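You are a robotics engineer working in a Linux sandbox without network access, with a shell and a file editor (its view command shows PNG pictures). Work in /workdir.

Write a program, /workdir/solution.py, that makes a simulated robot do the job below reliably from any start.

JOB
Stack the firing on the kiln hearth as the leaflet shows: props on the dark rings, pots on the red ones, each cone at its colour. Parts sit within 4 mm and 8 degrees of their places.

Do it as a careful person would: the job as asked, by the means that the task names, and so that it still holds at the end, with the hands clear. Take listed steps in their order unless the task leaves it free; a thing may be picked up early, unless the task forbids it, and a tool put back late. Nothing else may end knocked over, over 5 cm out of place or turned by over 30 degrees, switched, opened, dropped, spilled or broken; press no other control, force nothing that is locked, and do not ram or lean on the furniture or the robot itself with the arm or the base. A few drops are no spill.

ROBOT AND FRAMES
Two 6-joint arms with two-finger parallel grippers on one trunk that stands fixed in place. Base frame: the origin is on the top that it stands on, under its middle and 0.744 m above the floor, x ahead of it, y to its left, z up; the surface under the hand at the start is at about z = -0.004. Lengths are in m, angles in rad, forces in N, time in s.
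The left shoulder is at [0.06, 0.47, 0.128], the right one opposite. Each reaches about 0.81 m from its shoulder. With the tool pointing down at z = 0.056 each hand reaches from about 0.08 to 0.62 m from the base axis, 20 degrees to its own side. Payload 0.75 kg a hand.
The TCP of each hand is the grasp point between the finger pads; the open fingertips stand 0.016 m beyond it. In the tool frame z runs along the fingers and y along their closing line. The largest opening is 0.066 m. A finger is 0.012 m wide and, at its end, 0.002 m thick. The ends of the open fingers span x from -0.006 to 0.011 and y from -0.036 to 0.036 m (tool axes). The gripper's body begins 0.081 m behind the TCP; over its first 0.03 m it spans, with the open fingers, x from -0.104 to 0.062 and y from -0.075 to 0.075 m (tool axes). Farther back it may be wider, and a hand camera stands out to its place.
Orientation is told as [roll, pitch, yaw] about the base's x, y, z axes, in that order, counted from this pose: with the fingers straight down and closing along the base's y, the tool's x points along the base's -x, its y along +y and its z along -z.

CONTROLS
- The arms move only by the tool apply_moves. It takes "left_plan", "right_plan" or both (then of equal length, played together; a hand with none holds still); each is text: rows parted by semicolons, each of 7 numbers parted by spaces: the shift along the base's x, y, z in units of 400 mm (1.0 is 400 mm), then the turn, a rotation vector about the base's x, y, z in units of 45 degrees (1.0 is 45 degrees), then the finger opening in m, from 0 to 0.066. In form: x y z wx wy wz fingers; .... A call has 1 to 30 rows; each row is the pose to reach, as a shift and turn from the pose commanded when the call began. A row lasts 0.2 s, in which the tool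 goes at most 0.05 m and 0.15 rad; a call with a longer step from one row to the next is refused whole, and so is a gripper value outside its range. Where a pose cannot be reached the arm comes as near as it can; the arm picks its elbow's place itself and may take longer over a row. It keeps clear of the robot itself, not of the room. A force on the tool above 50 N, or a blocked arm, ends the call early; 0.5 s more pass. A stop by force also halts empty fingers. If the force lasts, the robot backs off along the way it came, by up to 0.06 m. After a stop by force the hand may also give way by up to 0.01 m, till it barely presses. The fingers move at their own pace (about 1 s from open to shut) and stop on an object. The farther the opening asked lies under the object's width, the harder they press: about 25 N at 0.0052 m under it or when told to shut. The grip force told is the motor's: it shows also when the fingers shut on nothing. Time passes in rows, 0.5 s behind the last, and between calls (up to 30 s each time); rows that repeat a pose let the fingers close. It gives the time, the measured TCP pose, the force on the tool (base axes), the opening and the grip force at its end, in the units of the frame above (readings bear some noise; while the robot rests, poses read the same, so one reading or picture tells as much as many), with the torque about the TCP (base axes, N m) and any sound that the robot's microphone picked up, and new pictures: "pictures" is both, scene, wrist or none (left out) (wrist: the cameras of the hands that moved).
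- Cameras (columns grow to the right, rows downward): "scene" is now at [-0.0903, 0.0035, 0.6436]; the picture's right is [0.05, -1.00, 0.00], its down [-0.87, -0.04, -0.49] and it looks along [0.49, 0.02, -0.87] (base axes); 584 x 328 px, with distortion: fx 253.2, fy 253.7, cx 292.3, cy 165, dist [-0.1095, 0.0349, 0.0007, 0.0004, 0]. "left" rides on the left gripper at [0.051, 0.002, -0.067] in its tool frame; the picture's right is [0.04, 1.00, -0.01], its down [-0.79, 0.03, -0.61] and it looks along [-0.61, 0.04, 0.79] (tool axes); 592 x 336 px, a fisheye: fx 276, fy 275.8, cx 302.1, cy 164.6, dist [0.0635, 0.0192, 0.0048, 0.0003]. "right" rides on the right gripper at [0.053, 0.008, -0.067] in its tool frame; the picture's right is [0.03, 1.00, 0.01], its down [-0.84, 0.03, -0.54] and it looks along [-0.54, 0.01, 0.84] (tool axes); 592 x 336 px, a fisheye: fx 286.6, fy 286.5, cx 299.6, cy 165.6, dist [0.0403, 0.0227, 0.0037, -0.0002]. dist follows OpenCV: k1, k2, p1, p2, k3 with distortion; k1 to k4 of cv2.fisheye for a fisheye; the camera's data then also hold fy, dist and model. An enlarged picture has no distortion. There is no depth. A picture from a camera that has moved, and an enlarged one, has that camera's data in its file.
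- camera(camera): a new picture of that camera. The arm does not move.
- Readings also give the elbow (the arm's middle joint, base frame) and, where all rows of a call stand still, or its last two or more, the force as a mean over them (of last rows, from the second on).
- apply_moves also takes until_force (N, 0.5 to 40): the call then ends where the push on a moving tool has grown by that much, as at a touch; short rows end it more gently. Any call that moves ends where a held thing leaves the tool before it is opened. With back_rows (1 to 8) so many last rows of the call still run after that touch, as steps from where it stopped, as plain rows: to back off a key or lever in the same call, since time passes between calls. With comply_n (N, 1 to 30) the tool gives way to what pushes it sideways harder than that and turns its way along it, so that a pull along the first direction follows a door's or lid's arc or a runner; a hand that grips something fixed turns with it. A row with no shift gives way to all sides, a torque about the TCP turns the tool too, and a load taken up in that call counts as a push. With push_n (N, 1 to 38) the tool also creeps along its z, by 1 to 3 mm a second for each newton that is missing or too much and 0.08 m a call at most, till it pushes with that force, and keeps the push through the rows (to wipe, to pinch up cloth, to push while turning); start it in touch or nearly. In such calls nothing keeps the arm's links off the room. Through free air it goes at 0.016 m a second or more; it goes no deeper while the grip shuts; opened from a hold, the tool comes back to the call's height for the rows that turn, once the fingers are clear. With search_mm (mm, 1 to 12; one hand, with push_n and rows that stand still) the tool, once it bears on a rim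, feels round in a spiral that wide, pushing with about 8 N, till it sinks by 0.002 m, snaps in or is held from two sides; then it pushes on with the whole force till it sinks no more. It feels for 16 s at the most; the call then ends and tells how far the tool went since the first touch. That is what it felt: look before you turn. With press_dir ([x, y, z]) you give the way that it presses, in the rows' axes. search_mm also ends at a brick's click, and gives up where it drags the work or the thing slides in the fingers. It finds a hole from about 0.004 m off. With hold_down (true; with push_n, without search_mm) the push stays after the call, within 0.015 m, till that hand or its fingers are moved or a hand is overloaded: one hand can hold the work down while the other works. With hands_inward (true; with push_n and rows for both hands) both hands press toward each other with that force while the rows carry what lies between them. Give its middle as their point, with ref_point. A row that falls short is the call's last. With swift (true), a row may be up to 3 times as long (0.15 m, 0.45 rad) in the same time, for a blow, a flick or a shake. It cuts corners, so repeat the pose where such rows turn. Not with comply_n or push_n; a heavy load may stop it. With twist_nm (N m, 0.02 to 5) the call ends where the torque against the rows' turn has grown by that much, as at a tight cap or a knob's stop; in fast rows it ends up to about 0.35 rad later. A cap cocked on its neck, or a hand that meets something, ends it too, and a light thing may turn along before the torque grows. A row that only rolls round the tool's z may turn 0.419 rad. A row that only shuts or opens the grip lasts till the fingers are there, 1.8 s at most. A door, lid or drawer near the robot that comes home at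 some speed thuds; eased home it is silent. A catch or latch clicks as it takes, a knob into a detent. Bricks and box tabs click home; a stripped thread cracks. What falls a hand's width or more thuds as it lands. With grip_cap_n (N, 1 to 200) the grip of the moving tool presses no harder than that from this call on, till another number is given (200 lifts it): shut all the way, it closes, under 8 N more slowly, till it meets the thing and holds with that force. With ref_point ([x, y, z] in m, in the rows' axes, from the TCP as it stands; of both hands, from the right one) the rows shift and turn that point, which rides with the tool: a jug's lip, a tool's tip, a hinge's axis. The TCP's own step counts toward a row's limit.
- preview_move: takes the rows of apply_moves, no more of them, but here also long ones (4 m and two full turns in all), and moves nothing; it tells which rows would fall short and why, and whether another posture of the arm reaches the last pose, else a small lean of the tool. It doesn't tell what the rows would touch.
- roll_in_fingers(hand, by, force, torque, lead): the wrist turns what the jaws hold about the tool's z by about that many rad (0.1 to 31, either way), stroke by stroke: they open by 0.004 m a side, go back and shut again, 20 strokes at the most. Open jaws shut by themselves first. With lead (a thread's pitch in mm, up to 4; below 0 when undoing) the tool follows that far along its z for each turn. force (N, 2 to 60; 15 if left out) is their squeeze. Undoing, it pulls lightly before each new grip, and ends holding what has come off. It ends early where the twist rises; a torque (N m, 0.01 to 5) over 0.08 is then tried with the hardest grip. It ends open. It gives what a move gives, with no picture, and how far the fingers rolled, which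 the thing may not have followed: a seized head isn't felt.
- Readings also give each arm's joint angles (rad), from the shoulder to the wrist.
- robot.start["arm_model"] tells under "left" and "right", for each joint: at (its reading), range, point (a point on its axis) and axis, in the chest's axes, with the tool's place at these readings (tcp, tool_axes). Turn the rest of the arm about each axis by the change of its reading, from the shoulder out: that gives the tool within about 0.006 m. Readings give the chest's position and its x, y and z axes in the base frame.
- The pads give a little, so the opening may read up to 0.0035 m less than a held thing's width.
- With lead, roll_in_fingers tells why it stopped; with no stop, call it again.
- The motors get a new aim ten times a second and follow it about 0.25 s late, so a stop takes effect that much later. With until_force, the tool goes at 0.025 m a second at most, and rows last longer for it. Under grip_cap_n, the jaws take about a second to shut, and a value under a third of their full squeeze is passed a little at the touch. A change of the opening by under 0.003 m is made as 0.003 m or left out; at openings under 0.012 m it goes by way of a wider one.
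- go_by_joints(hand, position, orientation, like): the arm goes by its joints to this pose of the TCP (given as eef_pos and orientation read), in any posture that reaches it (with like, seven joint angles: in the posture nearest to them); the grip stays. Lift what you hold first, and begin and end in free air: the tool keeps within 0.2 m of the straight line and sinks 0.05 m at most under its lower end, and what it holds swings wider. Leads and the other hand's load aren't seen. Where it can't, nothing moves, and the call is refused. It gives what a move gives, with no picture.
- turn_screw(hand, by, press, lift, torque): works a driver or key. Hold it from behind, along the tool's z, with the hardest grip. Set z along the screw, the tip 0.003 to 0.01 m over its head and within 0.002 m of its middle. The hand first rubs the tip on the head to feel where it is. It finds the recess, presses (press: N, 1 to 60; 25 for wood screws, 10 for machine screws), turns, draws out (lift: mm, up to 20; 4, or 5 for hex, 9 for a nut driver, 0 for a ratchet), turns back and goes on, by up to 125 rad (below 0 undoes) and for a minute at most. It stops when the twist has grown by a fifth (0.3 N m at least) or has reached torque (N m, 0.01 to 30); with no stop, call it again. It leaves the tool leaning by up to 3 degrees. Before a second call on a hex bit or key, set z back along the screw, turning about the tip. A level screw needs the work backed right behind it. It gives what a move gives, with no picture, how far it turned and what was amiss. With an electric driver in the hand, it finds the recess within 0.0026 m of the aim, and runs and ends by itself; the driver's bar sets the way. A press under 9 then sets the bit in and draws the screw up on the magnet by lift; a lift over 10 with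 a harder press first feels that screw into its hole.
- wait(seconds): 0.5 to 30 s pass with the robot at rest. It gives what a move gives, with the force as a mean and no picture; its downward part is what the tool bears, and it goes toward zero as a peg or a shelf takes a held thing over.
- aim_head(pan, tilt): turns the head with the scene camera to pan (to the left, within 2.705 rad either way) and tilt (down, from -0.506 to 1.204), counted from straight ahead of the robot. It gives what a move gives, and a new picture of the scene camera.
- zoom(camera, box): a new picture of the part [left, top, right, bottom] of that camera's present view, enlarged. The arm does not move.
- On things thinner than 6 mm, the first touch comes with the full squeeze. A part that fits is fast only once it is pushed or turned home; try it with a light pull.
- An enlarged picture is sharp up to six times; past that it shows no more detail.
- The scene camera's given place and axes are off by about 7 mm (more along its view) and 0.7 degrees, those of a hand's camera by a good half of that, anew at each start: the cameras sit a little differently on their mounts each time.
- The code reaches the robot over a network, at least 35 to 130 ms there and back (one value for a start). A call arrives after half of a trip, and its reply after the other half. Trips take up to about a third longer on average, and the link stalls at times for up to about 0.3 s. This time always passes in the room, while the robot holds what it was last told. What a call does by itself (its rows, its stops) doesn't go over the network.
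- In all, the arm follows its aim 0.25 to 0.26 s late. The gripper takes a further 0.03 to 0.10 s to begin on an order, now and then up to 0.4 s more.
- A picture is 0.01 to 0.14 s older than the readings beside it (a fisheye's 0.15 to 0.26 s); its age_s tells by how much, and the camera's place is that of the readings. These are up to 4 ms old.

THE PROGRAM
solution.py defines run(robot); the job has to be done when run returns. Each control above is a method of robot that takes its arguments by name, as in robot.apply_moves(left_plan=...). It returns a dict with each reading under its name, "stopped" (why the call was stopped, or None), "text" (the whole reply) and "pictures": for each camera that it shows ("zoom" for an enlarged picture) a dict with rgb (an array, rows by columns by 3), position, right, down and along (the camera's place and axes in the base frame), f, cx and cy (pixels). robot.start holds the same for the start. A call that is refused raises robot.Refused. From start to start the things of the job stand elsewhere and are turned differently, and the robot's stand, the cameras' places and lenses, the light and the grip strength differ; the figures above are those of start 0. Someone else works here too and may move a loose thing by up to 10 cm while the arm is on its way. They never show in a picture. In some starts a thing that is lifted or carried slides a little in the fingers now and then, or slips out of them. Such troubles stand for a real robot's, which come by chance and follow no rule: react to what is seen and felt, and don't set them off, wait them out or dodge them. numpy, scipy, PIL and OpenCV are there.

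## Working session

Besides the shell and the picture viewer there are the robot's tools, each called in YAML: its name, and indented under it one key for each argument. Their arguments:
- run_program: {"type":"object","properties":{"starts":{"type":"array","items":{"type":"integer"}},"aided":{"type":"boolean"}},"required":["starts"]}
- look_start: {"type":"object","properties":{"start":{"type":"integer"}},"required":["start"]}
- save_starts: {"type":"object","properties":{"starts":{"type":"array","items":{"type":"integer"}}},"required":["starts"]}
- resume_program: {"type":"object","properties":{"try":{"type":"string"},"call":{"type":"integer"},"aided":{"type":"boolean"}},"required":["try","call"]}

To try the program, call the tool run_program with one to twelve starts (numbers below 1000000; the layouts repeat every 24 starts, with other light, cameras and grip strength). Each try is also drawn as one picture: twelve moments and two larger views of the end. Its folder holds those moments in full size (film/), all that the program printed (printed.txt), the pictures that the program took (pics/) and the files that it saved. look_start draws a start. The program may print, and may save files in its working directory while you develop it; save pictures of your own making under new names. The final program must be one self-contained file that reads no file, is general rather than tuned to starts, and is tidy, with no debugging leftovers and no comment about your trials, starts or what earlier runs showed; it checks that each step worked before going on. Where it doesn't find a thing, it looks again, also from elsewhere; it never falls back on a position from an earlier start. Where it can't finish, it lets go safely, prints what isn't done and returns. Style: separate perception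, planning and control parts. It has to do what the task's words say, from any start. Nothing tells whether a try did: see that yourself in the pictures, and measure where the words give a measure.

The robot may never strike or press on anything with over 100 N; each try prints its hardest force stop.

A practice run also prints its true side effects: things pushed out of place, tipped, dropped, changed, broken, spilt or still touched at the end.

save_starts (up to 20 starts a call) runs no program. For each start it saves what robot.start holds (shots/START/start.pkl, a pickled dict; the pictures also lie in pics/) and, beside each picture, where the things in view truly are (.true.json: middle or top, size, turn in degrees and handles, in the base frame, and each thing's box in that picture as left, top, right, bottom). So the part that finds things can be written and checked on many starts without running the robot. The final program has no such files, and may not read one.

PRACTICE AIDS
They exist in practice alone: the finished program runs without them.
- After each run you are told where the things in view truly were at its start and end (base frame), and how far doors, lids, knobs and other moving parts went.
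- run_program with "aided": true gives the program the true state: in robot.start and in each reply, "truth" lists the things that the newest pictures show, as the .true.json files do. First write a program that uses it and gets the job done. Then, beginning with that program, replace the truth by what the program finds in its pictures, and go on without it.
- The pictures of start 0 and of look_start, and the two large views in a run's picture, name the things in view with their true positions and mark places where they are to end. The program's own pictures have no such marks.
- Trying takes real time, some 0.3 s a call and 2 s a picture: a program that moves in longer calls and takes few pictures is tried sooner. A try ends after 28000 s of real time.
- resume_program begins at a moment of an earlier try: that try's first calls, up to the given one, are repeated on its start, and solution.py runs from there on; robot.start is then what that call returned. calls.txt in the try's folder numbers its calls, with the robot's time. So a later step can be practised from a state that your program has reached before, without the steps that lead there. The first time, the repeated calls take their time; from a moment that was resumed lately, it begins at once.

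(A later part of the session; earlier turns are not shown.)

```bash
cd /workdir && cat src/50_job.py src/22_world.py src/23_calibration.py
```

```text
# ======================================================================================
# The job
# ======================================================================================

# Where the left hand looks at the hearth from: yaw, distance, height and lean.
VANTAGES = [(-2.0, 0.3, 0.2, 0.3), (-1.6, 0.12, 0.17, -0.1), (-1.2, 0.3, 0.16, 0.55), (-0.6, 0.1, 0.15, 0.0),
            (0.1, 0.12, 0.16, 0.2), (-0.3, 0.15, 0.25, 0.5), (-2.7, 0.05, 0.24, -0.15)]
LOOKOUTS = [np.array([x, side * y, 0.0]) for x, y in ((0.48, 0.2), (0.42, 0.45), (0.2, 0.35), (0.05, 0.15)) for side in SIDES]
MOST_MOVES, MOST_SETBACKS = 70, 6


class Job:
    def __init__(self, robot):
        self.troubles = (Trouble, robot.Refused)
        self.head, self.arms = Head(robot), [Arm(robot, 'left', 1), Arm(robot, 'right', -1)]
        self.world = self.planner = self.glance = None
        self.pans, self.handlers = cycle((0.0, 0.15, -0.15)), {}

    def persist(self, action):
        """Do something; where it fails, clear the arms away, look again and try anew."""
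        for attempt in range(MOST_SETBACKS):
            try:
                if attempt and self.world:
                    for handler in self.handlers.values():
                        handler.retire()
                    self.take_stock()
                return action()
            except self.troubles as trouble:
                print(f'Setback: {trouble}.')
        raise Trouble('the same step has failed again and again')

    def look_around(self):
        for arm in self.arms:
            arm.withdraw()
        self.head.aim(next(self.pans))
        view = self.head.survey()
        self.world = World(view)
        self.head.pose = view.camera @ inverse(self.head.downward)
        self.glance = self.head.glance()
        self.planner = Planner(self.world, self.arms)
        self.handlers = {arm: Handler(arm, self.world, self.planner) for arm in self.arms}

    def calibrate(self):
        sightings, mounts = {}, {}
        for arm in self.arms:
            sightings[arm], mounts[arm] = self.sight(arm)
        models, hearth, scale = calibrate(self.world, self.arms, sightings, mounts)
        for arm, model in zip(self.arms, models):
            arm.linkage, arm.mount = model
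        self.head.pose = self.glance.camera = self.world.rescale(hearth, scale)(self.head.pose)
        self.check()

    def sight(self, arm):
        """Look at the hearth from several sides with a hand's camera."""
        hearth, sightings, mounts, whites = self.world.hearth, [], [], []
        for yaw, *stance in VANTAGES:
            hand = self.planner.vantage(arm, hearth.middle, arm.side * yaw, *stance)
            if hand is None:
                continue
            self.handlers[arm].travel(hand)
            view = arm.camera.zoom((0, -0.1), 1.0)
            fingers = fingers_at(inverse(arm.mount), arm.gap)
            view.camera, support = locate_camera(view, [hearth] + self.world.parts,
                                                 [(finger.shape, finger.pose) for finger in fingers], 0.32)
            mounts.append(locate_mount(view, arm.mount, arm.gap))
            if support > 0.68:
                sightings.append(Sighting(arm.angles, inverse(hearth.pose) @ view.camera))
                fingers = fingers_at(view.camera @ inverse(arm.mount), arm.gap)
                whites.append(Finder(view, screens=fingers).colour(hearth))
        self.handlers[arm].retire()
        if len(sightings) < 3:
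            raise Trouble(f'the {arm.name} camera does not make out the hearth')
        arm.white = np.median([white for white in whites if white is not None], 0)
        return sightings, [mount for mount in mounts if mount is not None]

    def take_stock(self):
        """Find anew where everything is."""
        world, view = self.world, self.head.survey()
        world.revise(view, world.loose())
        self.review(world.uppermost())
        world.discover(view, world.white)
        self.glance = self.head.glance()

    def review(self, parts):
        if parts:
            self.world.revise(self.head.look(outline_points(parts), 0.03), parts)

    def check(self, moved=None):
        """See where a part has got to, and whether any other has stirred meanwhile."""
        world, count = self.world, len(self.world.parts)
        if moved and tilt_of(moved.pose) > DEG:
            world.forget(moved)
        self.review([moved] if moved in world.loose() else world.uppermost())
        before, self.glance = self.glance, self.head.glance()
        others = [part for part in world.loose() if part is not moved]
        if len(world.parts) < count or any(has_stirred(part, before, self.glance) for part in others):
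            self.take_stock()

    def hunt(self, kind):
        """Search with the hands' cameras for a part that the head does not see."""
        world, count = self.world, self.world.missing()[kind]
        origin = world.last_seen.get(kind, world.hearth.middle)
        for place in sorted([origin] + LOOKOUTS, key=lambda point: length(point - origin)):
            arm = max(self.arms, key=lambda other: other.side * place[1])
            yaw = np.arctan2(*(place - arm.linkage.shoulder[:3, 3])[1::-1])
            hand = self.planner.vantage(arm, place, yaw, 0.02, 0.24, 0.1)
            if hand is not None:
                self.handlers[arm].scout(hand)
            if world.missing().get(kind, 0) < count:
                return

    def advance(self):
        """Make the next move; tells whether there was any left to make."""
        world, planner = self.world, self.planner
        seats = world.pending()
        if not seats:
            return False
        if seats[0].kind in CONES and len(seats) == len(CONES):
            holder = world.base(seats[0])
            world.read_tabs(self.head.look(holder.corners, 0.01), holder)
        for kind in {seat.kind for seat in seats}:
            if kind in world.missing():
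                self.hunt(kind)
        move = planner.tidy() or planner.rescue(seats) or planner.next_move(seats)
        self.handlers[move.arm].carry_out(move)
        self.check(move.part)
        return True

    def stack(self):
        self.persist(self.look_around)
        self.persist(self.calibrate)
        for _ in range(MOST_MOVES):
            if not self.persist(self.advance):
                return
        raise Trouble('the parts do not stay in their places')

    def abandon(self, trouble):
        """Let go of everything, and tell what is not done."""
        for handler in self.handlers.values():
            for resort in (handler.retire, handler.lower_here, handler.retire):
                with suppress(*self.troubles):
                    resort()
        steps = map(self.world.unfilled, self.world.open_steps()) if self.world else leaflet_steps()
        print(f'Stopped, as {trouble}. Not in place:', ', '.join(seat.kind.name for step in steps for seat in step))


def run(robot):
    job = Job(robot)
    try:
        job.stack()
        print('The firing is stacked.')
    except job.troubles as trouble:
        job.abandon(trouble)
PLAY, SHELF_PLAY = (2.9 * MM, 5 * DEG), (2.3 * MM, 1.2 * DEG)


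class Trouble(Exception):
    """A step did not work out."""


class World:
    """What is known of the table and of the things on it."""

    def __init__(self, view):
        """Take stock from a view of the whole table; this also corrects the view's camera."""
        self.hearth, self.scale = find_hearth(view)
        if self.hearth.score < FOUND:
            raise Trouble('the hearth is not to be seen')
        level_camera(view, [self.hearth])
        self.shapes = {kind: kind.build(self.scale) for kind in (HEARTH,) + SHELVES + SMALL_KINDS}
        self.white = Finder(view).colour(self.hearth)
        self.backdrop = np.median(view.features[view.rgb.any(-1)], 0) - self.white
        self.leaflet, self.parts, self.last_seen = find_leaflet(view, self.hearth), [], {}
        self.steps = leaflet_steps()
        self.seats = [seat for step in self.steps for seat in step]
        self.discover(view, self.white)
        level_camera(view, [self.hearth] + [part for part in self.parts
                                            if part.kind not in SHELVES and part.score > 0.8])
        self.revise(view, self.parts)
        self.discover(view, self.white)
        self.rack = [replace(part, pose=upright(*apply(part.pose, (0, side * 0.03, 0))[:2], self.table + 5 * MM,
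                                                yaw_of(part.pose)))
                     for part in self.parts if part.kind in SHELVES for side in SIDES]

    @property
    def table(self):
        return self.hearth.pose[2, 3]

    def besides(self, *excluded):
        return [thing for thing in [self.hearth, self.leaflet] + self.parts + ROBOT_BODY if thing not in excluded]

    def base(self, seat):
        """The thing that bears a seat, or will do so."""
        return self.hearth if seat.base is None else self.occupant(seat.base) or self.phantom(seat.base)

    def offset(self, seat):
        return pose(np.array(seat.offset) * MM * self.scale)

    def plumb(self, seat):
        """Where a seat would be if everything beneath it sat exactly right."""
        return self.hearth.pose if seat is None else self.plumb(seat.base) @ self.offset(seat)

    def places(self, seat):
        """A seat as its base has it; on a shelf, the part should also stand plumb over the hearth."""
        base = self.base(seat)
        return [base.pose @ self.offset(seat)] + ([self.plumb(seat)] if base.kind in SHELVES else [])

    def goal(self, seat):
        places = self.places(seat)
        return nudged(places[0], 0.4 * step_between(places[0], places[-1]))

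    def phantom(self, seat):
        return Thing(seat.kind, self.shapes[seat.kind], self.goal(seat))

    def occupant(self, seat):
        """The part of the right kind that is at or about a seat, or None."""
        place = self.plumb(seat)[:3, 3]
        return next((part for part in self.parts
                     if part.kind is seat.kind and length(part.pose[:3, 3] - place) < 0.03), None)

    def misfit(self, seat):
        """By how far, and by what angle, the part at a seat is off."""
        part = self.occupant(seat)
        if part is None:
            return np.inf, np.inf
        steps = step_between(np.array(self.places(seat)), part.pose)
        return length(steps[:, :3]).max(), tilt_of(part.pose) if part.kind.round else length(steps[:, 3:]).max()

    def open_steps(self):
        """The steps whose parts are not built over yet."""
        first = 0
        for index, step in enumerate(self.steps):
            if step[0].kind in SHELVES and self.occupant(step[0]):
                first = index + any(self.occupant(seat) for seat in self.seats if seat.base is step[0])
        return self.steps[first:]

    def unfilled(self, seats):
        return [seat for seat in seats
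                if (np.array(self.misfit(seat)) > (SHELF_PLAY if seat.kind in SHELVES else PLAY)).any()]

    def pending(self):
        """The seats that are to be filled next."""
        return next(filter(None, map(self.unfilled, self.open_steps())), [])

    def uppermost(self):
        """The stacked parts that are not built over."""
        return [self.occupant(seat) for step in self.open_steps() for seat in step if self.occupant(seat)]

    def loose(self):
        seated = [self.occupant(seat) for seat in self.seats]
        return [part for part in self.parts if part not in seated]

    def seat_for(self, part):
        return next(seat for seat in self.seats if seat.kind is part.kind and self.occupant(seat) in (None, part))

    def to_come(self, seat):
        """What will have been added to the stack by the time of a seat's step."""
        return [self.phantom(other) for other in self.seats[:self.seats.index(seat)]
                if other.kind is not seat.kind and not self.occupant(other)]

    def missing(self):
        """How many parts of each kind are not known."""
        counts = {kind: kind.count - sum(part.kind is kind for part in self.parts) for kind in SHELVES + SMALL_KINDS}
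        return {kind: count for kind, count in counts.items() if count > 0}

    def discover(self, view, white, screens=()):
        """Add the missing parts that a view shows."""
        def finder():
            return Finder(view, white, self.besides() + list(screens))

        for kind in self.missing():
            if kind in SHELVES:
                guesses = standing(kind, self.shapes[kind], (0.35, 0), self.table + 0.01)
                shelf = Finder(view, white, screens).shelf(guesses, 0.55)
                self.parts += [shelf] if shelf.score > FOUND else []
        raised = [top_of(thing) for thing in self.besides() if thing.kind in (HEARTH,) + SHELVES]
        for floor in [Floor(self.table, self.backdrop, on_open_table)] + raised:
            finds = [find for kind, count in self.missing().items() if kind not in SHELVES
                     for find in self.search(finder(), kind, count, floor)]
            for find in sorted(finds, key=lambda thing: -credit(thing)):
                if find.kind in self.missing() and not any(overlap(find, thing) for thing in self.besides()):
                    find = finder().refine(find, 2 * MM, 0)
                    self.parts += [find] if credit(find) > FOUND else []

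    def search(self, finder, kind, count, floor):
        """Candidates for small parts of one kind that stand on a floor, or else lie there."""
        def stood(point):
            return finder.near(standing(kind, shape, point, floor.level), shape.extent, 0)

        def fallen(point):
            return best(finder.near(side, shape.extent, MM, 0.03) for side in lying(kind, shape, point, floor.level))

        shape, finds = self.shapes[kind], []
        seeds = finder.seeds(kind, floor, shape.height / 2, 40)
        for match, points, enough in ((stood, seeds, SURE), (fallen, seeds[:count + 4], LIKELY)):
            for point in points:
                settled = [find for find in finds if credit(find) > enough]
                spot = Thing(kind, shape, upright(*point[:2], floor.level))
                if len(settled) < count and not any(overlap(spot, part) for part in self.parts + settled):
                    find = match(point)
                    finds += [] if any(overlap(find, other) for other in settled) else [find]
        return [find for find in finds if credit(find) > 0.4]

    def revise(self, view, parts):
        """Correct the places of parts from a view of the scene camera, and forget those that are gone."""
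        for part in list(parts):
            finder = Finder(view, self.white, self.besides(part))
            if finder.outline(part).exposure < 0.45:
                continue
            if part.kind in SHELVES and part in self.loose():
                seen = finder.shelf([part], 8 * MM)
            else:
                seen = best([finder.refine(part, 2 * MM, 0), finder.near([part], 8 * MM, 0)])
            if seen.score > FOUND:
                part.pose, part.score = seen.pose, seen.score
            else:
                self.forget(part)

    def read_tabs(self, view, holder):
        """Give each socket of the holder to the cone that has the colour of its tab."""
        tabs = apply(holder.pose, np.array([(TAB_X, y, HOLDER_TOP) for _, y in SOCKET_SPOTS]) * MM * self.scale)
        hues = colour_features(view.sample(view.project(tabs)))[:, 1:]
        order = max(permutations(CONES), key=lambda kinds: np.sum(hues * [kind.colour[1:] for kind in kinds]))
        for seat, kind in zip(self.steps[-1], order):
            seat.kind = kind

    def forget(self, part):
        self.parts.remove(part)
        self.last_seen[part.kind] = part.middle

    def rescale(self, hearth_pose, scale):
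        """Move and stretch everything with the hearth; returns what this does to any pose."""
        stretch, to_hearth = scale / self.scale, inverse(self.hearth.pose)

        def carry(matrix):
            local = to_hearth @ matrix
            return hearth_pose @ pose(local[:3, 3] * stretch, local[:3, :3])

        self.scale, self.shapes = scale, {kind: kind.build(scale) for kind in self.shapes}
        for thing in self.besides(*ROBOT_BODY) + self.rack:
            thing.pose, thing.shape = carry(thing.pose), self.shapes.get(thing.kind, thing.shape)
        return carry
@dataclass
class Sighting:
    """Joint readings, and the hand camera's pose in the hearth's frame as its picture showed it."""
    angles: np.ndarray
    camera: np.ndarray


def calibrate(world, arms, sightings, mounts):
    """Find each arm's true kinematics and camera mount, and the true place and size of the hearth.

    mounts holds each camera's pose on its hand as the fingertips show it. Returns the
    (linkage, mount) of each arm, the hearth's pose and the scale."""
    hearth_spread = [0.015, 0.015, 0.015, 0.03, 0.03]
    arm_spread = [0.02, 0.01, 0.01, 0.05, 0.05, 0.05] + [0.007, 0.007, 0.002, 0.006, 0.006] + [0.005] * 6
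    spread = np.array(hearth_spread + arm_spread * len(arms))

    def unpack(values):
        values = values * spread
        models = [(Linkage(nudged(arm.nominal.shoulder, np.r_[own[6:11], 0]), own[:6]), nudged(arm.mount, own[11:]))
                  for arm, own in zip(arms, values[5:].reshape(len(arms), -1))]
        return models, nudged(world.hearth.pose, np.r_[values[:3], 0, 0, values[3]]), world.scale * (1 + values[4])

    def misses(values):
        models, hearth, scale = unpack(values)
        rows = [values]
        for arm, (linkage, mount) in zip(arms, models):
            seen = np.array([sighting.camera for sighting in sightings[arm]])
            seen = hearth @ pose(seen[:, :3, 3] * scale / world.scale, seen[:, :3, :3]) @ inverse(mount)
            hands = linkage.hand(np.array([sighting.angles for sighting in sightings[arm]]))
            rows.append(step_between(hands, seen) / ([0.6 * MM] * 3 + [0.003] * 3))
            rows += [(apply(inverse(shown), PINCH) - apply(inverse(mount), PINCH)) / [0.3 * MM, 0.3 * MM, 1.5 * MM]
                     for shown in mounts[arm]]
        return np.concatenate([np.ravel(row) for row in rows])

    return unpack(least_squares(misses, least_squares(misses, np.zeros(len(spread)), loss='soft_l1').x,
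                                loss='cauchy', f_scale=3).x)
```

```bash
cd /workdir && cat src/21_finding.py src/12_kinds.py
```

```text
COLOUR_SPREAD = np.float32([0.5, 0.075, 0.12])
LOOKING_DOWN = np.array([[0.0, -1, 0], [-1, 0, 0], [0, 0, -1]])
FOUND, LIKELY, SURE = 0.6, 0.75, 0.88


def likeness(features, colour):
    """From 1 for the very colour down to 0 for quite another."""
    spread = COLOUR_SPREAD * np.float32([1, 1 + abs(colour[1]), 1 + abs(colour[2])])
    return np.exp(-0.5 * (((features - np.float32(colour)) / spread) ** 2).sum(-1))


def credit(thing):
    """A find's score, less something for a fallen one, which had many more ways to fit by chance."""
    return thing.score - 0.06 * tilt_of(thing.pose) * thing.fallen


def best(things):
    return max(things, key=credit)


def overlap(first, second):
    """Whether two finds claim the same room."""
    return any(a.shape.distance(apply(inverse(a.pose) @ b.pose, [b.shape.middle, 7 * MM * UP])).min() < 5 * MM
               for a, b in ((first, second), (second, first)))


def on_open_table(points):
    """Which points lie over the table, between the arms or ahead of them."""
    x, y = points[..., 0], np.abs(points[..., 1])
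    return (x > -0.12) & (x < 0.75) & (y < 0.64) & ((x > 0.13) | (y < 0.36))


@dataclass
class Floor:
    """A surface on which parts may rest; covers tells which points lie over it."""
    level: float
    colour: tuple
    covers: object


def top_of(thing):
    def covers(points):
        return (np.abs(apply(inverse(thing.pose), points)[..., :2]) < thing.shape.half[:2]).all(-1)

    return Floor(thing.corners[:, 2].max(), thing.kind.colour, covers)


def standing(kind, shape, point, z):
    """Guesses at a thing that stands upright at a point, one for each way it may be turned."""
    count = 1 if kind.round else int(14 + 350 * shape.radius)
    return [Thing(kind, shape, upright(*point[:2], z, yaw)) for yaw in all_round(count)]


def lying(kind, shape, point, z):
    """Guesses at a thing that has fallen over at a point: a list for each side that it may lie on."""
    downs, guesses = [-UP], []
    for down in shape.sides():
        down = np.array([length(down[:2]), 0, down[2]]) if kind.round else down
        if (np.array(downs) @ down).max() < np.cos(5 * DEG):
            downs.append(down)
            side = rot_y(np.arccos(-down[2])) @ rot_z(-np.arctan2(down[1], down[0]))
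            guesses.append([Thing(kind, shape, guess) for guess in shape.resting(rot_z(all_round(24)) @ side, point, z)])
    return guesses


class Finder:
    """Finds things in one view. white is that camera's colour of the hearth's top, and
    screens are the things that may stand in the way."""

    def __init__(self, view, white=None, screens=()):
        self.view, self.white, self.to_camera = view, white, inverse(view.camera)
        self.screens = [(thing.shape, self.to_camera @ thing.pose) for thing in screens]

    def density(self, thing):
        """Pixels per metre at a thing."""
        return self.view.focal / max(apply(self.to_camera, thing.middle)[2], 0.03)

    def outline(self, thing, limit=320):
        return Outline(self.view, thing.shape, self.to_camera @ thing.pose, self.screens, limit)

    def colour(self, thing):
        """The median colour features of what shows of a thing, or None."""
        placement = self.to_camera @ thing.pose
        points = apply(placement, thing.shape.skin)
        points = points[(points[:, 2] > 0.01) & self.view.contains(self.view.pixels(points))]
        for screen in [(thing.shape, placement), *self.screens]:
            points = points[~hidden(points, *screen)]
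        u, v = np.round(self.view.pixels(points)).astype(int).T
        return np.median(self.view.features[v, u], 0) if len(points) >= 4 else None

    def scored(self, thing):
        """The thing with a score for how well its edges and its colour agree with the view."""
        tolerance = max(1.0, 0.5 * MM * self.density(thing))
        outline = self.outline(thing).match(1.5 * tolerance + 0.5)
        trust = min(1, max(3 * outline.exposure, len(outline.points) / 100))
        if self.white is not None:
            colour = self.colour(thing)
            trust = 0 if colour is None else min(trust, 3 * likeness(colour - self.white, thing.kind.colour))
        return replace(thing, score=trust * outline.support(self.to_camera @ thing.pose, tolerance))

    def slide(self, thing, reach, grain, free=False):
        """The thing shifted by reach at most to where its edges fit best: at its height,
        or across the line of sight if it is free."""
        density = self.density(thing)
        edges = self.view.edges(max(1.0, round(2 * grain * density) / 2))
        scores, shifts = edges.slide(self.outline(thing, 130), reach * density)
        peak = np.unravel_index(scores.argmax(), scores.shape)
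        if free:
            offset = self.view.camera[:3, :2] @ shifts[peak] / density
        else:
            anchor = thing.pose[:3, 3] if thing.kind is LEAFLET else thing.middle
            offset = self.view.on_level(self.view.project(anchor) + shifts[peak], anchor[2]) - anchor
        return replace(thing, pose=shifted(thing.pose, offset), score=scores[peak])

    def refine(self, thing, reach, depth=3 * MM, slope=0.0, shift=0.02, spin=0.2):
        """The thing fitted to the edges within reach. The other arguments tell how uncertain
        its distance, tilt, place on the level and turn about the vertical are."""
        ray = unit(thing.middle - self.view.camera[:3, 3])
        spin *= not (thing.kind.round and abs(thing.pose[2, 2]) > 0.95)

        def moved(values):
            return thing.moved(np.r_[np.r_[values[:2], 0] + values[2] * ray, values[3:]])

        reaches = np.geomspace(max(reach * self.density(thing), 3), 2, 5)
        values = fit([(self.view, thing.shape, self.screens)], lambda v: [self.to_camera @ moved(v).pose],
                     np.maximum([shift, shift, depth, slope, slope, spin], 1e-5), reaches)
        return self.scored(moved(values))

    def near(self, guesses, reach, depth=3 * MM, slope=0.0, free=False):
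        """The best match for one of several guesses at a thing, each shifted by reach at most."""
        grain = 0.7 * MM + guesses[0].shape.extent / 45
        found = sorted((self.slide(guess, reach, grain, free) for guess in guesses), key=lambda t: -t.score)
        turns = [0] if len(guesses) == 1 or free else np.array([-2, 0, 2]) / (14 + 350 * found[0].shape.radius)
        found = [best(self.slide(thing.moved([0, 0, 0, 0, 0, angle]), 4 * grain, 0.7 * grain, free)
                      for angle in turns) for thing in found[:1 + len(found) // 4][:5]]
        return best(self.refine(thing, 2.5 * grain, depth, slope) for thing in found)

    def shelf(self, guesses, reach):
        """Like near(), for a shelf, which may lie with one end off its rack."""
        found = self.near(guesses, reach, 8 * MM, 0.1)
        level = replace(found, pose=upright(*found.pose[:3, 3], yaw_of(found.pose)))
        tilts = [] if found.score > 0.85 else product((-0.08, 0, 0.08), repeat=2)
        return best([found] + [self.near([level.moved([0, 0, 0, x, y, 0])], 0.01, 8 * MM, 0.1) for x, y in tilts])

    def held(self, thing, hand):
        """Like near(), for a thing in a hand, which may have slid or swung between the fingertips."""
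        found, pinch = self.near([thing], 8 * MM, MM, 0.05, free=True), hand @ pose(PINCH)
        swings = [] if found.score > 0.8 else product(np.arange(-36, 37, 9) * DEG, np.array([-9, 0, 9]) * DEG)
        guesses = [replace(thing, pose=pinch @ pose(rotation=rot_y(swing) @ rot_x(cant)) @ inverse(pinch) @ thing.pose)
                   for swing, cant in swings]
        return best([found] + [self.near([guess], 0.015, 6 * MM, 0.15, free=True) for guess in guesses])

    def displacement(self, things, pivot, reach, shift, spin):
        """How things, taken as one, seem moved about a point; and how well they then fit."""
        def motion(values):
            return nudged(pose(pivot), values) @ pose(-pivot)

        reaches = np.geomspace(max(reach * self.view.focal / length(pivot - self.view.camera[:3, 3]), 3), 2, 5)
        values = fit([(self.view, thing.shape, self.screens) for thing in things],
                     lambda v: self.to_camera @ motion(v) @ np.array([thing.pose for thing in things]),
                     [shift, shift, shift / 3, 0.002, 0.002, spin], reaches)
        return motion(values), self.scored(replace(things[0], pose=motion(values) @ things[0].pose)).score

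    def seeds(self, kind, floor, height, count):
        """Points at a height above a floor where the picture has a patch of the kind's colour
        that nothing known accounts for."""
        small = cv2.resize(self.view.features, None, fx=0.25, fy=0.25, interpolation=cv2.INTER_AREA) - self.white
        own = likeness(small, kind.colour) * (1 - likeness(small, floor.colour) ** 2)
        pixels = np.dstack(np.mgrid[:own.shape[0], :own.shape[1]][::-1]) * 4 + 1.5
        places = self.view.on_level(pixels, floor.level + height)
        own *= floor.covers(places) & (apply(self.to_camera, places)[..., 2] > 0)
        for shape, placement in self.screens:
            corners = apply(placement, shape.hull)
            if corners[:, 2].min() > 0.01 and apply(self.view.camera, corners)[:, 2].max() > floor.level + 3 * MM:
                cv2.fillConvexPoly(own, cv2.convexHull(np.int32(self.view.pixels(corners) / 4)), 0)
        size = 6 * MM * self.view.focal / max(self.view.camera[2, 3] - floor.level, 0.1) / 4
        patches = cv2.GaussianBlur(own, (0, 0), size) - cv2.GaussianBlur(own, (0, 0), 5 * size)
        points = []
        while len(points) < count and patches.max() > 0.06:
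            v, u = np.unravel_index(patches.argmax(), patches.shape)
            cv2.circle(patches, (int(u), int(v)), int(4 * size) + 1, 0, -1)
            points.append(places[v, u])
        return points


def has_stirred(thing, before, after):
    """Whether a thing's place looks different in two views from one camera pose."""
    colours = [Finder(view).colour(thing) for view in (before, after)]
    light = np.median(after.features[::4, ::4] - before.features[::4, ::4], (0, 1))
    return colours[0] is not None and length((colours[1] - colours[0] - light) / COLOUR_SPREAD) > 0.7


def find_hearth(view):
    """The hearth on a table at height zero, and the size of things against their nominal one."""
    sizes = {hearth_shape(scale): scale for scale in (0.89, 0.94, 0.99, 1.04, 1.09)}
    hearth = best(Finder(view).near(standing(HEARTH, shape, (0.36, 0), 0), 0.3, 0.03, 0.02) for shape in sizes)
    eye = view.camera[:3, 3]
    stretch = eye[2] / (eye[2] - hearth.pose[2, 3])
    scale, position = sizes[hearth.shape] * stretch, eye + (hearth.pose[:3, 3] - eye) * stretch
    return Thing(HEARTH, hearth_shape(scale), upright(*position, yaw_of(hearth.pose)), hearth.score), scale


def find_leaflet(view, hearth):
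    finder = Finder(view, screens=[hearth])
    x, y, z = hearth.pose[:3, 3]
    shapes, place = [leaflet_shape(width) for width in range(380, 490, 10)], (x + 0.2, y, z)
    for widths, reach in ((shapes[2::3], 0.2), (shapes[2::3], 0.05), (shapes, 0.02)):
        board = best(finder.slide(Thing(LEAFLET, shape, upright(*place, yaw * DEG)), reach, 3 * MM + reach / 50)
                     for shape in widths for yaw in range(-114, -65, 2))
        place = board.pose[:3, 3]
    return board


def level_camera(view, things):
    """Tilt a view's camera, and shift the things, so that they all stand on one level."""
    centre, start = things[0].middle, view.camera

    def camera(values):
        return nudged(pose(centre), [0, 0, 0, *values[:2], 0]) @ pose(-centre) @ start

    def poses(values):
        return [nudged(thing.pose, [x, y, 0, 0, 0, yaw])
                for thing, (x, y, yaw) in zip(things, values[2:].reshape(-1, 3))]

    spread = [0.02, 0.02] + [value for thing in things for value in (0.01, 0.01, 1e-4 if thing.kind.round else 0.05)]
    values = fit([(view, thing.shape, ()) for thing in things],
                 lambda v: inverse(camera(v)) @ np.array(poses(v)), spread, (6, 4, 3, 2))
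    view.camera = camera(values)
    for thing, fitted in zip(things, poses(values)):
        thing.pose = fitted


def locate_camera(view, things, screens, reach):
    """A view's true camera pose, from known things that lie up to reach (an angle) off in
    the picture, and the share of their edges that agree with it."""
    def placements(values):
        return inverse(nudged(start, values)) @ np.array([thing.pose for thing in things])

    start, spread = view.camera, [0.02] * 3 + [0.08] * 3
    for span in np.array([1, 0.6, 0.35, 0.2]) * reach * view.focal:
        outlines = [Outline(view, thing.shape, placement, screens, 100).leap(span)
                    for thing, placement in zip(things, placements(np.zeros(6)))]
        values = np.zeros(6)
        for softness in np.geomspace(span, 5, 4):
            values = adjust(outlines, placements, values, spread, softness)
        start = nudged(start, values)
    values = fit([(view, thing.shape, screens) for thing in things], placements, spread, (8, 6, 4, 3, 2))
    outlines = [(Outline(view, thing.shape, placement, screens).match(2.5), placement)
                for thing, placement in zip(things, placements(values))]
    agreeing = sum(outline.support(placement) * len(outline.points) for outline, placement in outlines)
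    return nudged(start, values), agreeing / max(sum(len(outline.points) for outline, _ in outlines), 150)


def locate_mount(view, mount, opening):
    """Where a camera truly sits on its hand, from the fingertips in its view, or None."""
    fingers = np.array([pose((0, side * opening / 2, 0)) for side in SIDES])
    edges, trials = view.edges(2), []
    for advance in np.arange(-10, 11, 2) * MM:
        camera = mount @ pose((0, 0, advance))
        for reach in (0.15, 0.06, 0.03):
            slides = [edges.slide(Outline(view, shape, placement), reach * view.focal)
                      for shape, placement in zip(FINGER_TIPS, inverse(camera) @ fingers)]
            scores = slides[0][0] + slides[1][0]
            peak = np.unravel_index(scores.argmax(), scores.shape)
            camera = camera @ pose(np.r_[-slides[0][1][peak] / view.focal * length(mount[:3, 3]), 0])
        trials.append((scores[peak], camera))
    start = max(trials, key=lambda trial: trial[0])[1]
    values = fit([(view, shape, ()) for shape in FINGER_TIPS], lambda v: inverse(nudged(start, v)) @ fingers,
                 [5 * MM] * 3 + [0.006] * 3, (12, 10, 8, 6, 4, 3, 2))
    support = [Outline(view, shape, placement).match(2.5).support(placement)
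               for shape, placement in zip(FINGER_TIPS, inverse(nudged(start, values)) @ fingers)]
    return nudged(start, values) if min(support) > 0.75 else None
@dataclass(frozen=True, eq=False)
class Kind:
    """A sort of thing.

    colour: its colour features less those of the hearth's top. grip: how high above its foot the
    fingertips take it, and how wide it is there along its x, in millimetres."""
    name: str
    build: object
    colour: tuple = (0, 0, 0)
    grip: tuple = None
    count: int = 1
    round: bool = False


HEARTH, LEAFLET, ROBOT = Kind('hearth', hearth_shape), Kind('leaflet', leaflet_shape), Kind('robot', None)
SHORT = Kind('short prop', prop_shape(SHORT_PROP), (-0.56, 0.13, 0.24), (30, 26), 3, True)
TALL = Kind('tall prop', prop_shape(TALL_PROP), (-0.8, -0.04, -0.17), (42, 26), 3, True)
CUP = Kind('cup', cup_shape, (-0.95, -0.17, -0.37), (22, 43), 4, True)
VASE = Kind('vase', vase_shape, (-0.56, -0.21, -0.02), (21, 38), 2, True)
JAR = Kind('jar', jar_shape, (-0.93, 0.39, 0.18), (20, 50), 1, True)
LID = Kind('lid', lid_shape, (-0.41, 0.36, 0.22), (16, 16), 1, True)
BEIGE = Kind('beige shelf', beige_shelf_shape, (-0.21, 0.13, 0.25), (-3.5, 30))
GREY = Kind('grey shelf', grey_shelf_shape, (-0.45, -0.04, -0.15), (-3.5, 30))
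HOLDER = Kind('cone holder', holder_shape, (-0.3, 0.15, 0.12), (3, 36))
CONES = (Kind('orange cone', cone_shape, (-0.55, 0.38, 0.55), (10.3, 18)),
         Kind('purple cone', cone_shape, (-0.65, 0.2, -0.39), (10.3, 18)),
         Kind('yellow cone', cone_shape, (-0.45, 0.07, 0.58), (10.3, 18)))
SHELVES = (BEIGE, GREY)
SMALL_KINDS = (CUP, VASE, JAR, LID, TALL, SHORT, HOLDER) + CONES


@dataclass(eq=False)
class Seat:
    """The place for one part, in millimetres in the frame of its base: another seat, or the hearth."""
    kind: Kind
    offset: tuple
    base: object = None


def leaflet_steps():
    """The seats of each step of the leaflet, in its order."""
    def seats(kind, spots, z, base=None):
        return [Seat(kind, (*spot, z), base) for spot in spots]

    beige = Seat(BEIGE, (0, 0, HEARTH_TOP + SHORT_PROP))
    grey = Seat(GREY, (0, 0, HEARTH_TOP + SHORT_PROP + SHELF_TOP + TALL_PROP))
    jar, holder = Seat(JAR, (*JAR_SPOT, SHELF_TOP), grey), Seat(HOLDER, (*HOLDER_SPOT, SHELF_TOP), grey)
    return [seats(SHORT, PROP_SPOTS, HEARTH_TOP), seats(CUP, CUP_SPOTS, HEARTH_TOP), [beige],
            seats(TALL, PROP_SPOTS, SHELF_TOP, beige), seats(VASE, VASE_SPOTS, SHELF_TOP, beige), [grey],
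            [jar], [holder], [Seat(LID, (0, 0, JAR_TOP - LID_PLUG), jar)],
            [Seat(kind, (*spot, SOCKET_FLOOR), holder) for kind, spot in zip(CONES, SOCKET_SPOTS)]]


@dataclass(eq=False)
class Thing:
    """One thing, with the middle of its foot as its origin; score tells how well it was seen."""
    kind: Kind
    shape: Shape
    pose: np.ndarray
    score: float = 0.0

    @property
    def middle(self):
        return apply(self.pose, self.shape.middle)

    @property
    def corners(self):
        return apply(self.pose, self.shape.hull)

    @property
    def fallen(self):
        return tilt_of(self.pose) > 15 * DEG

    def moved(self, step):
        """A copy shifted by step[:3] and turned about its middle by step[3:]."""
        return replace(self, pose=nudged(pose(self.middle), step) @ pose(-self.middle) @ self.pose)
```

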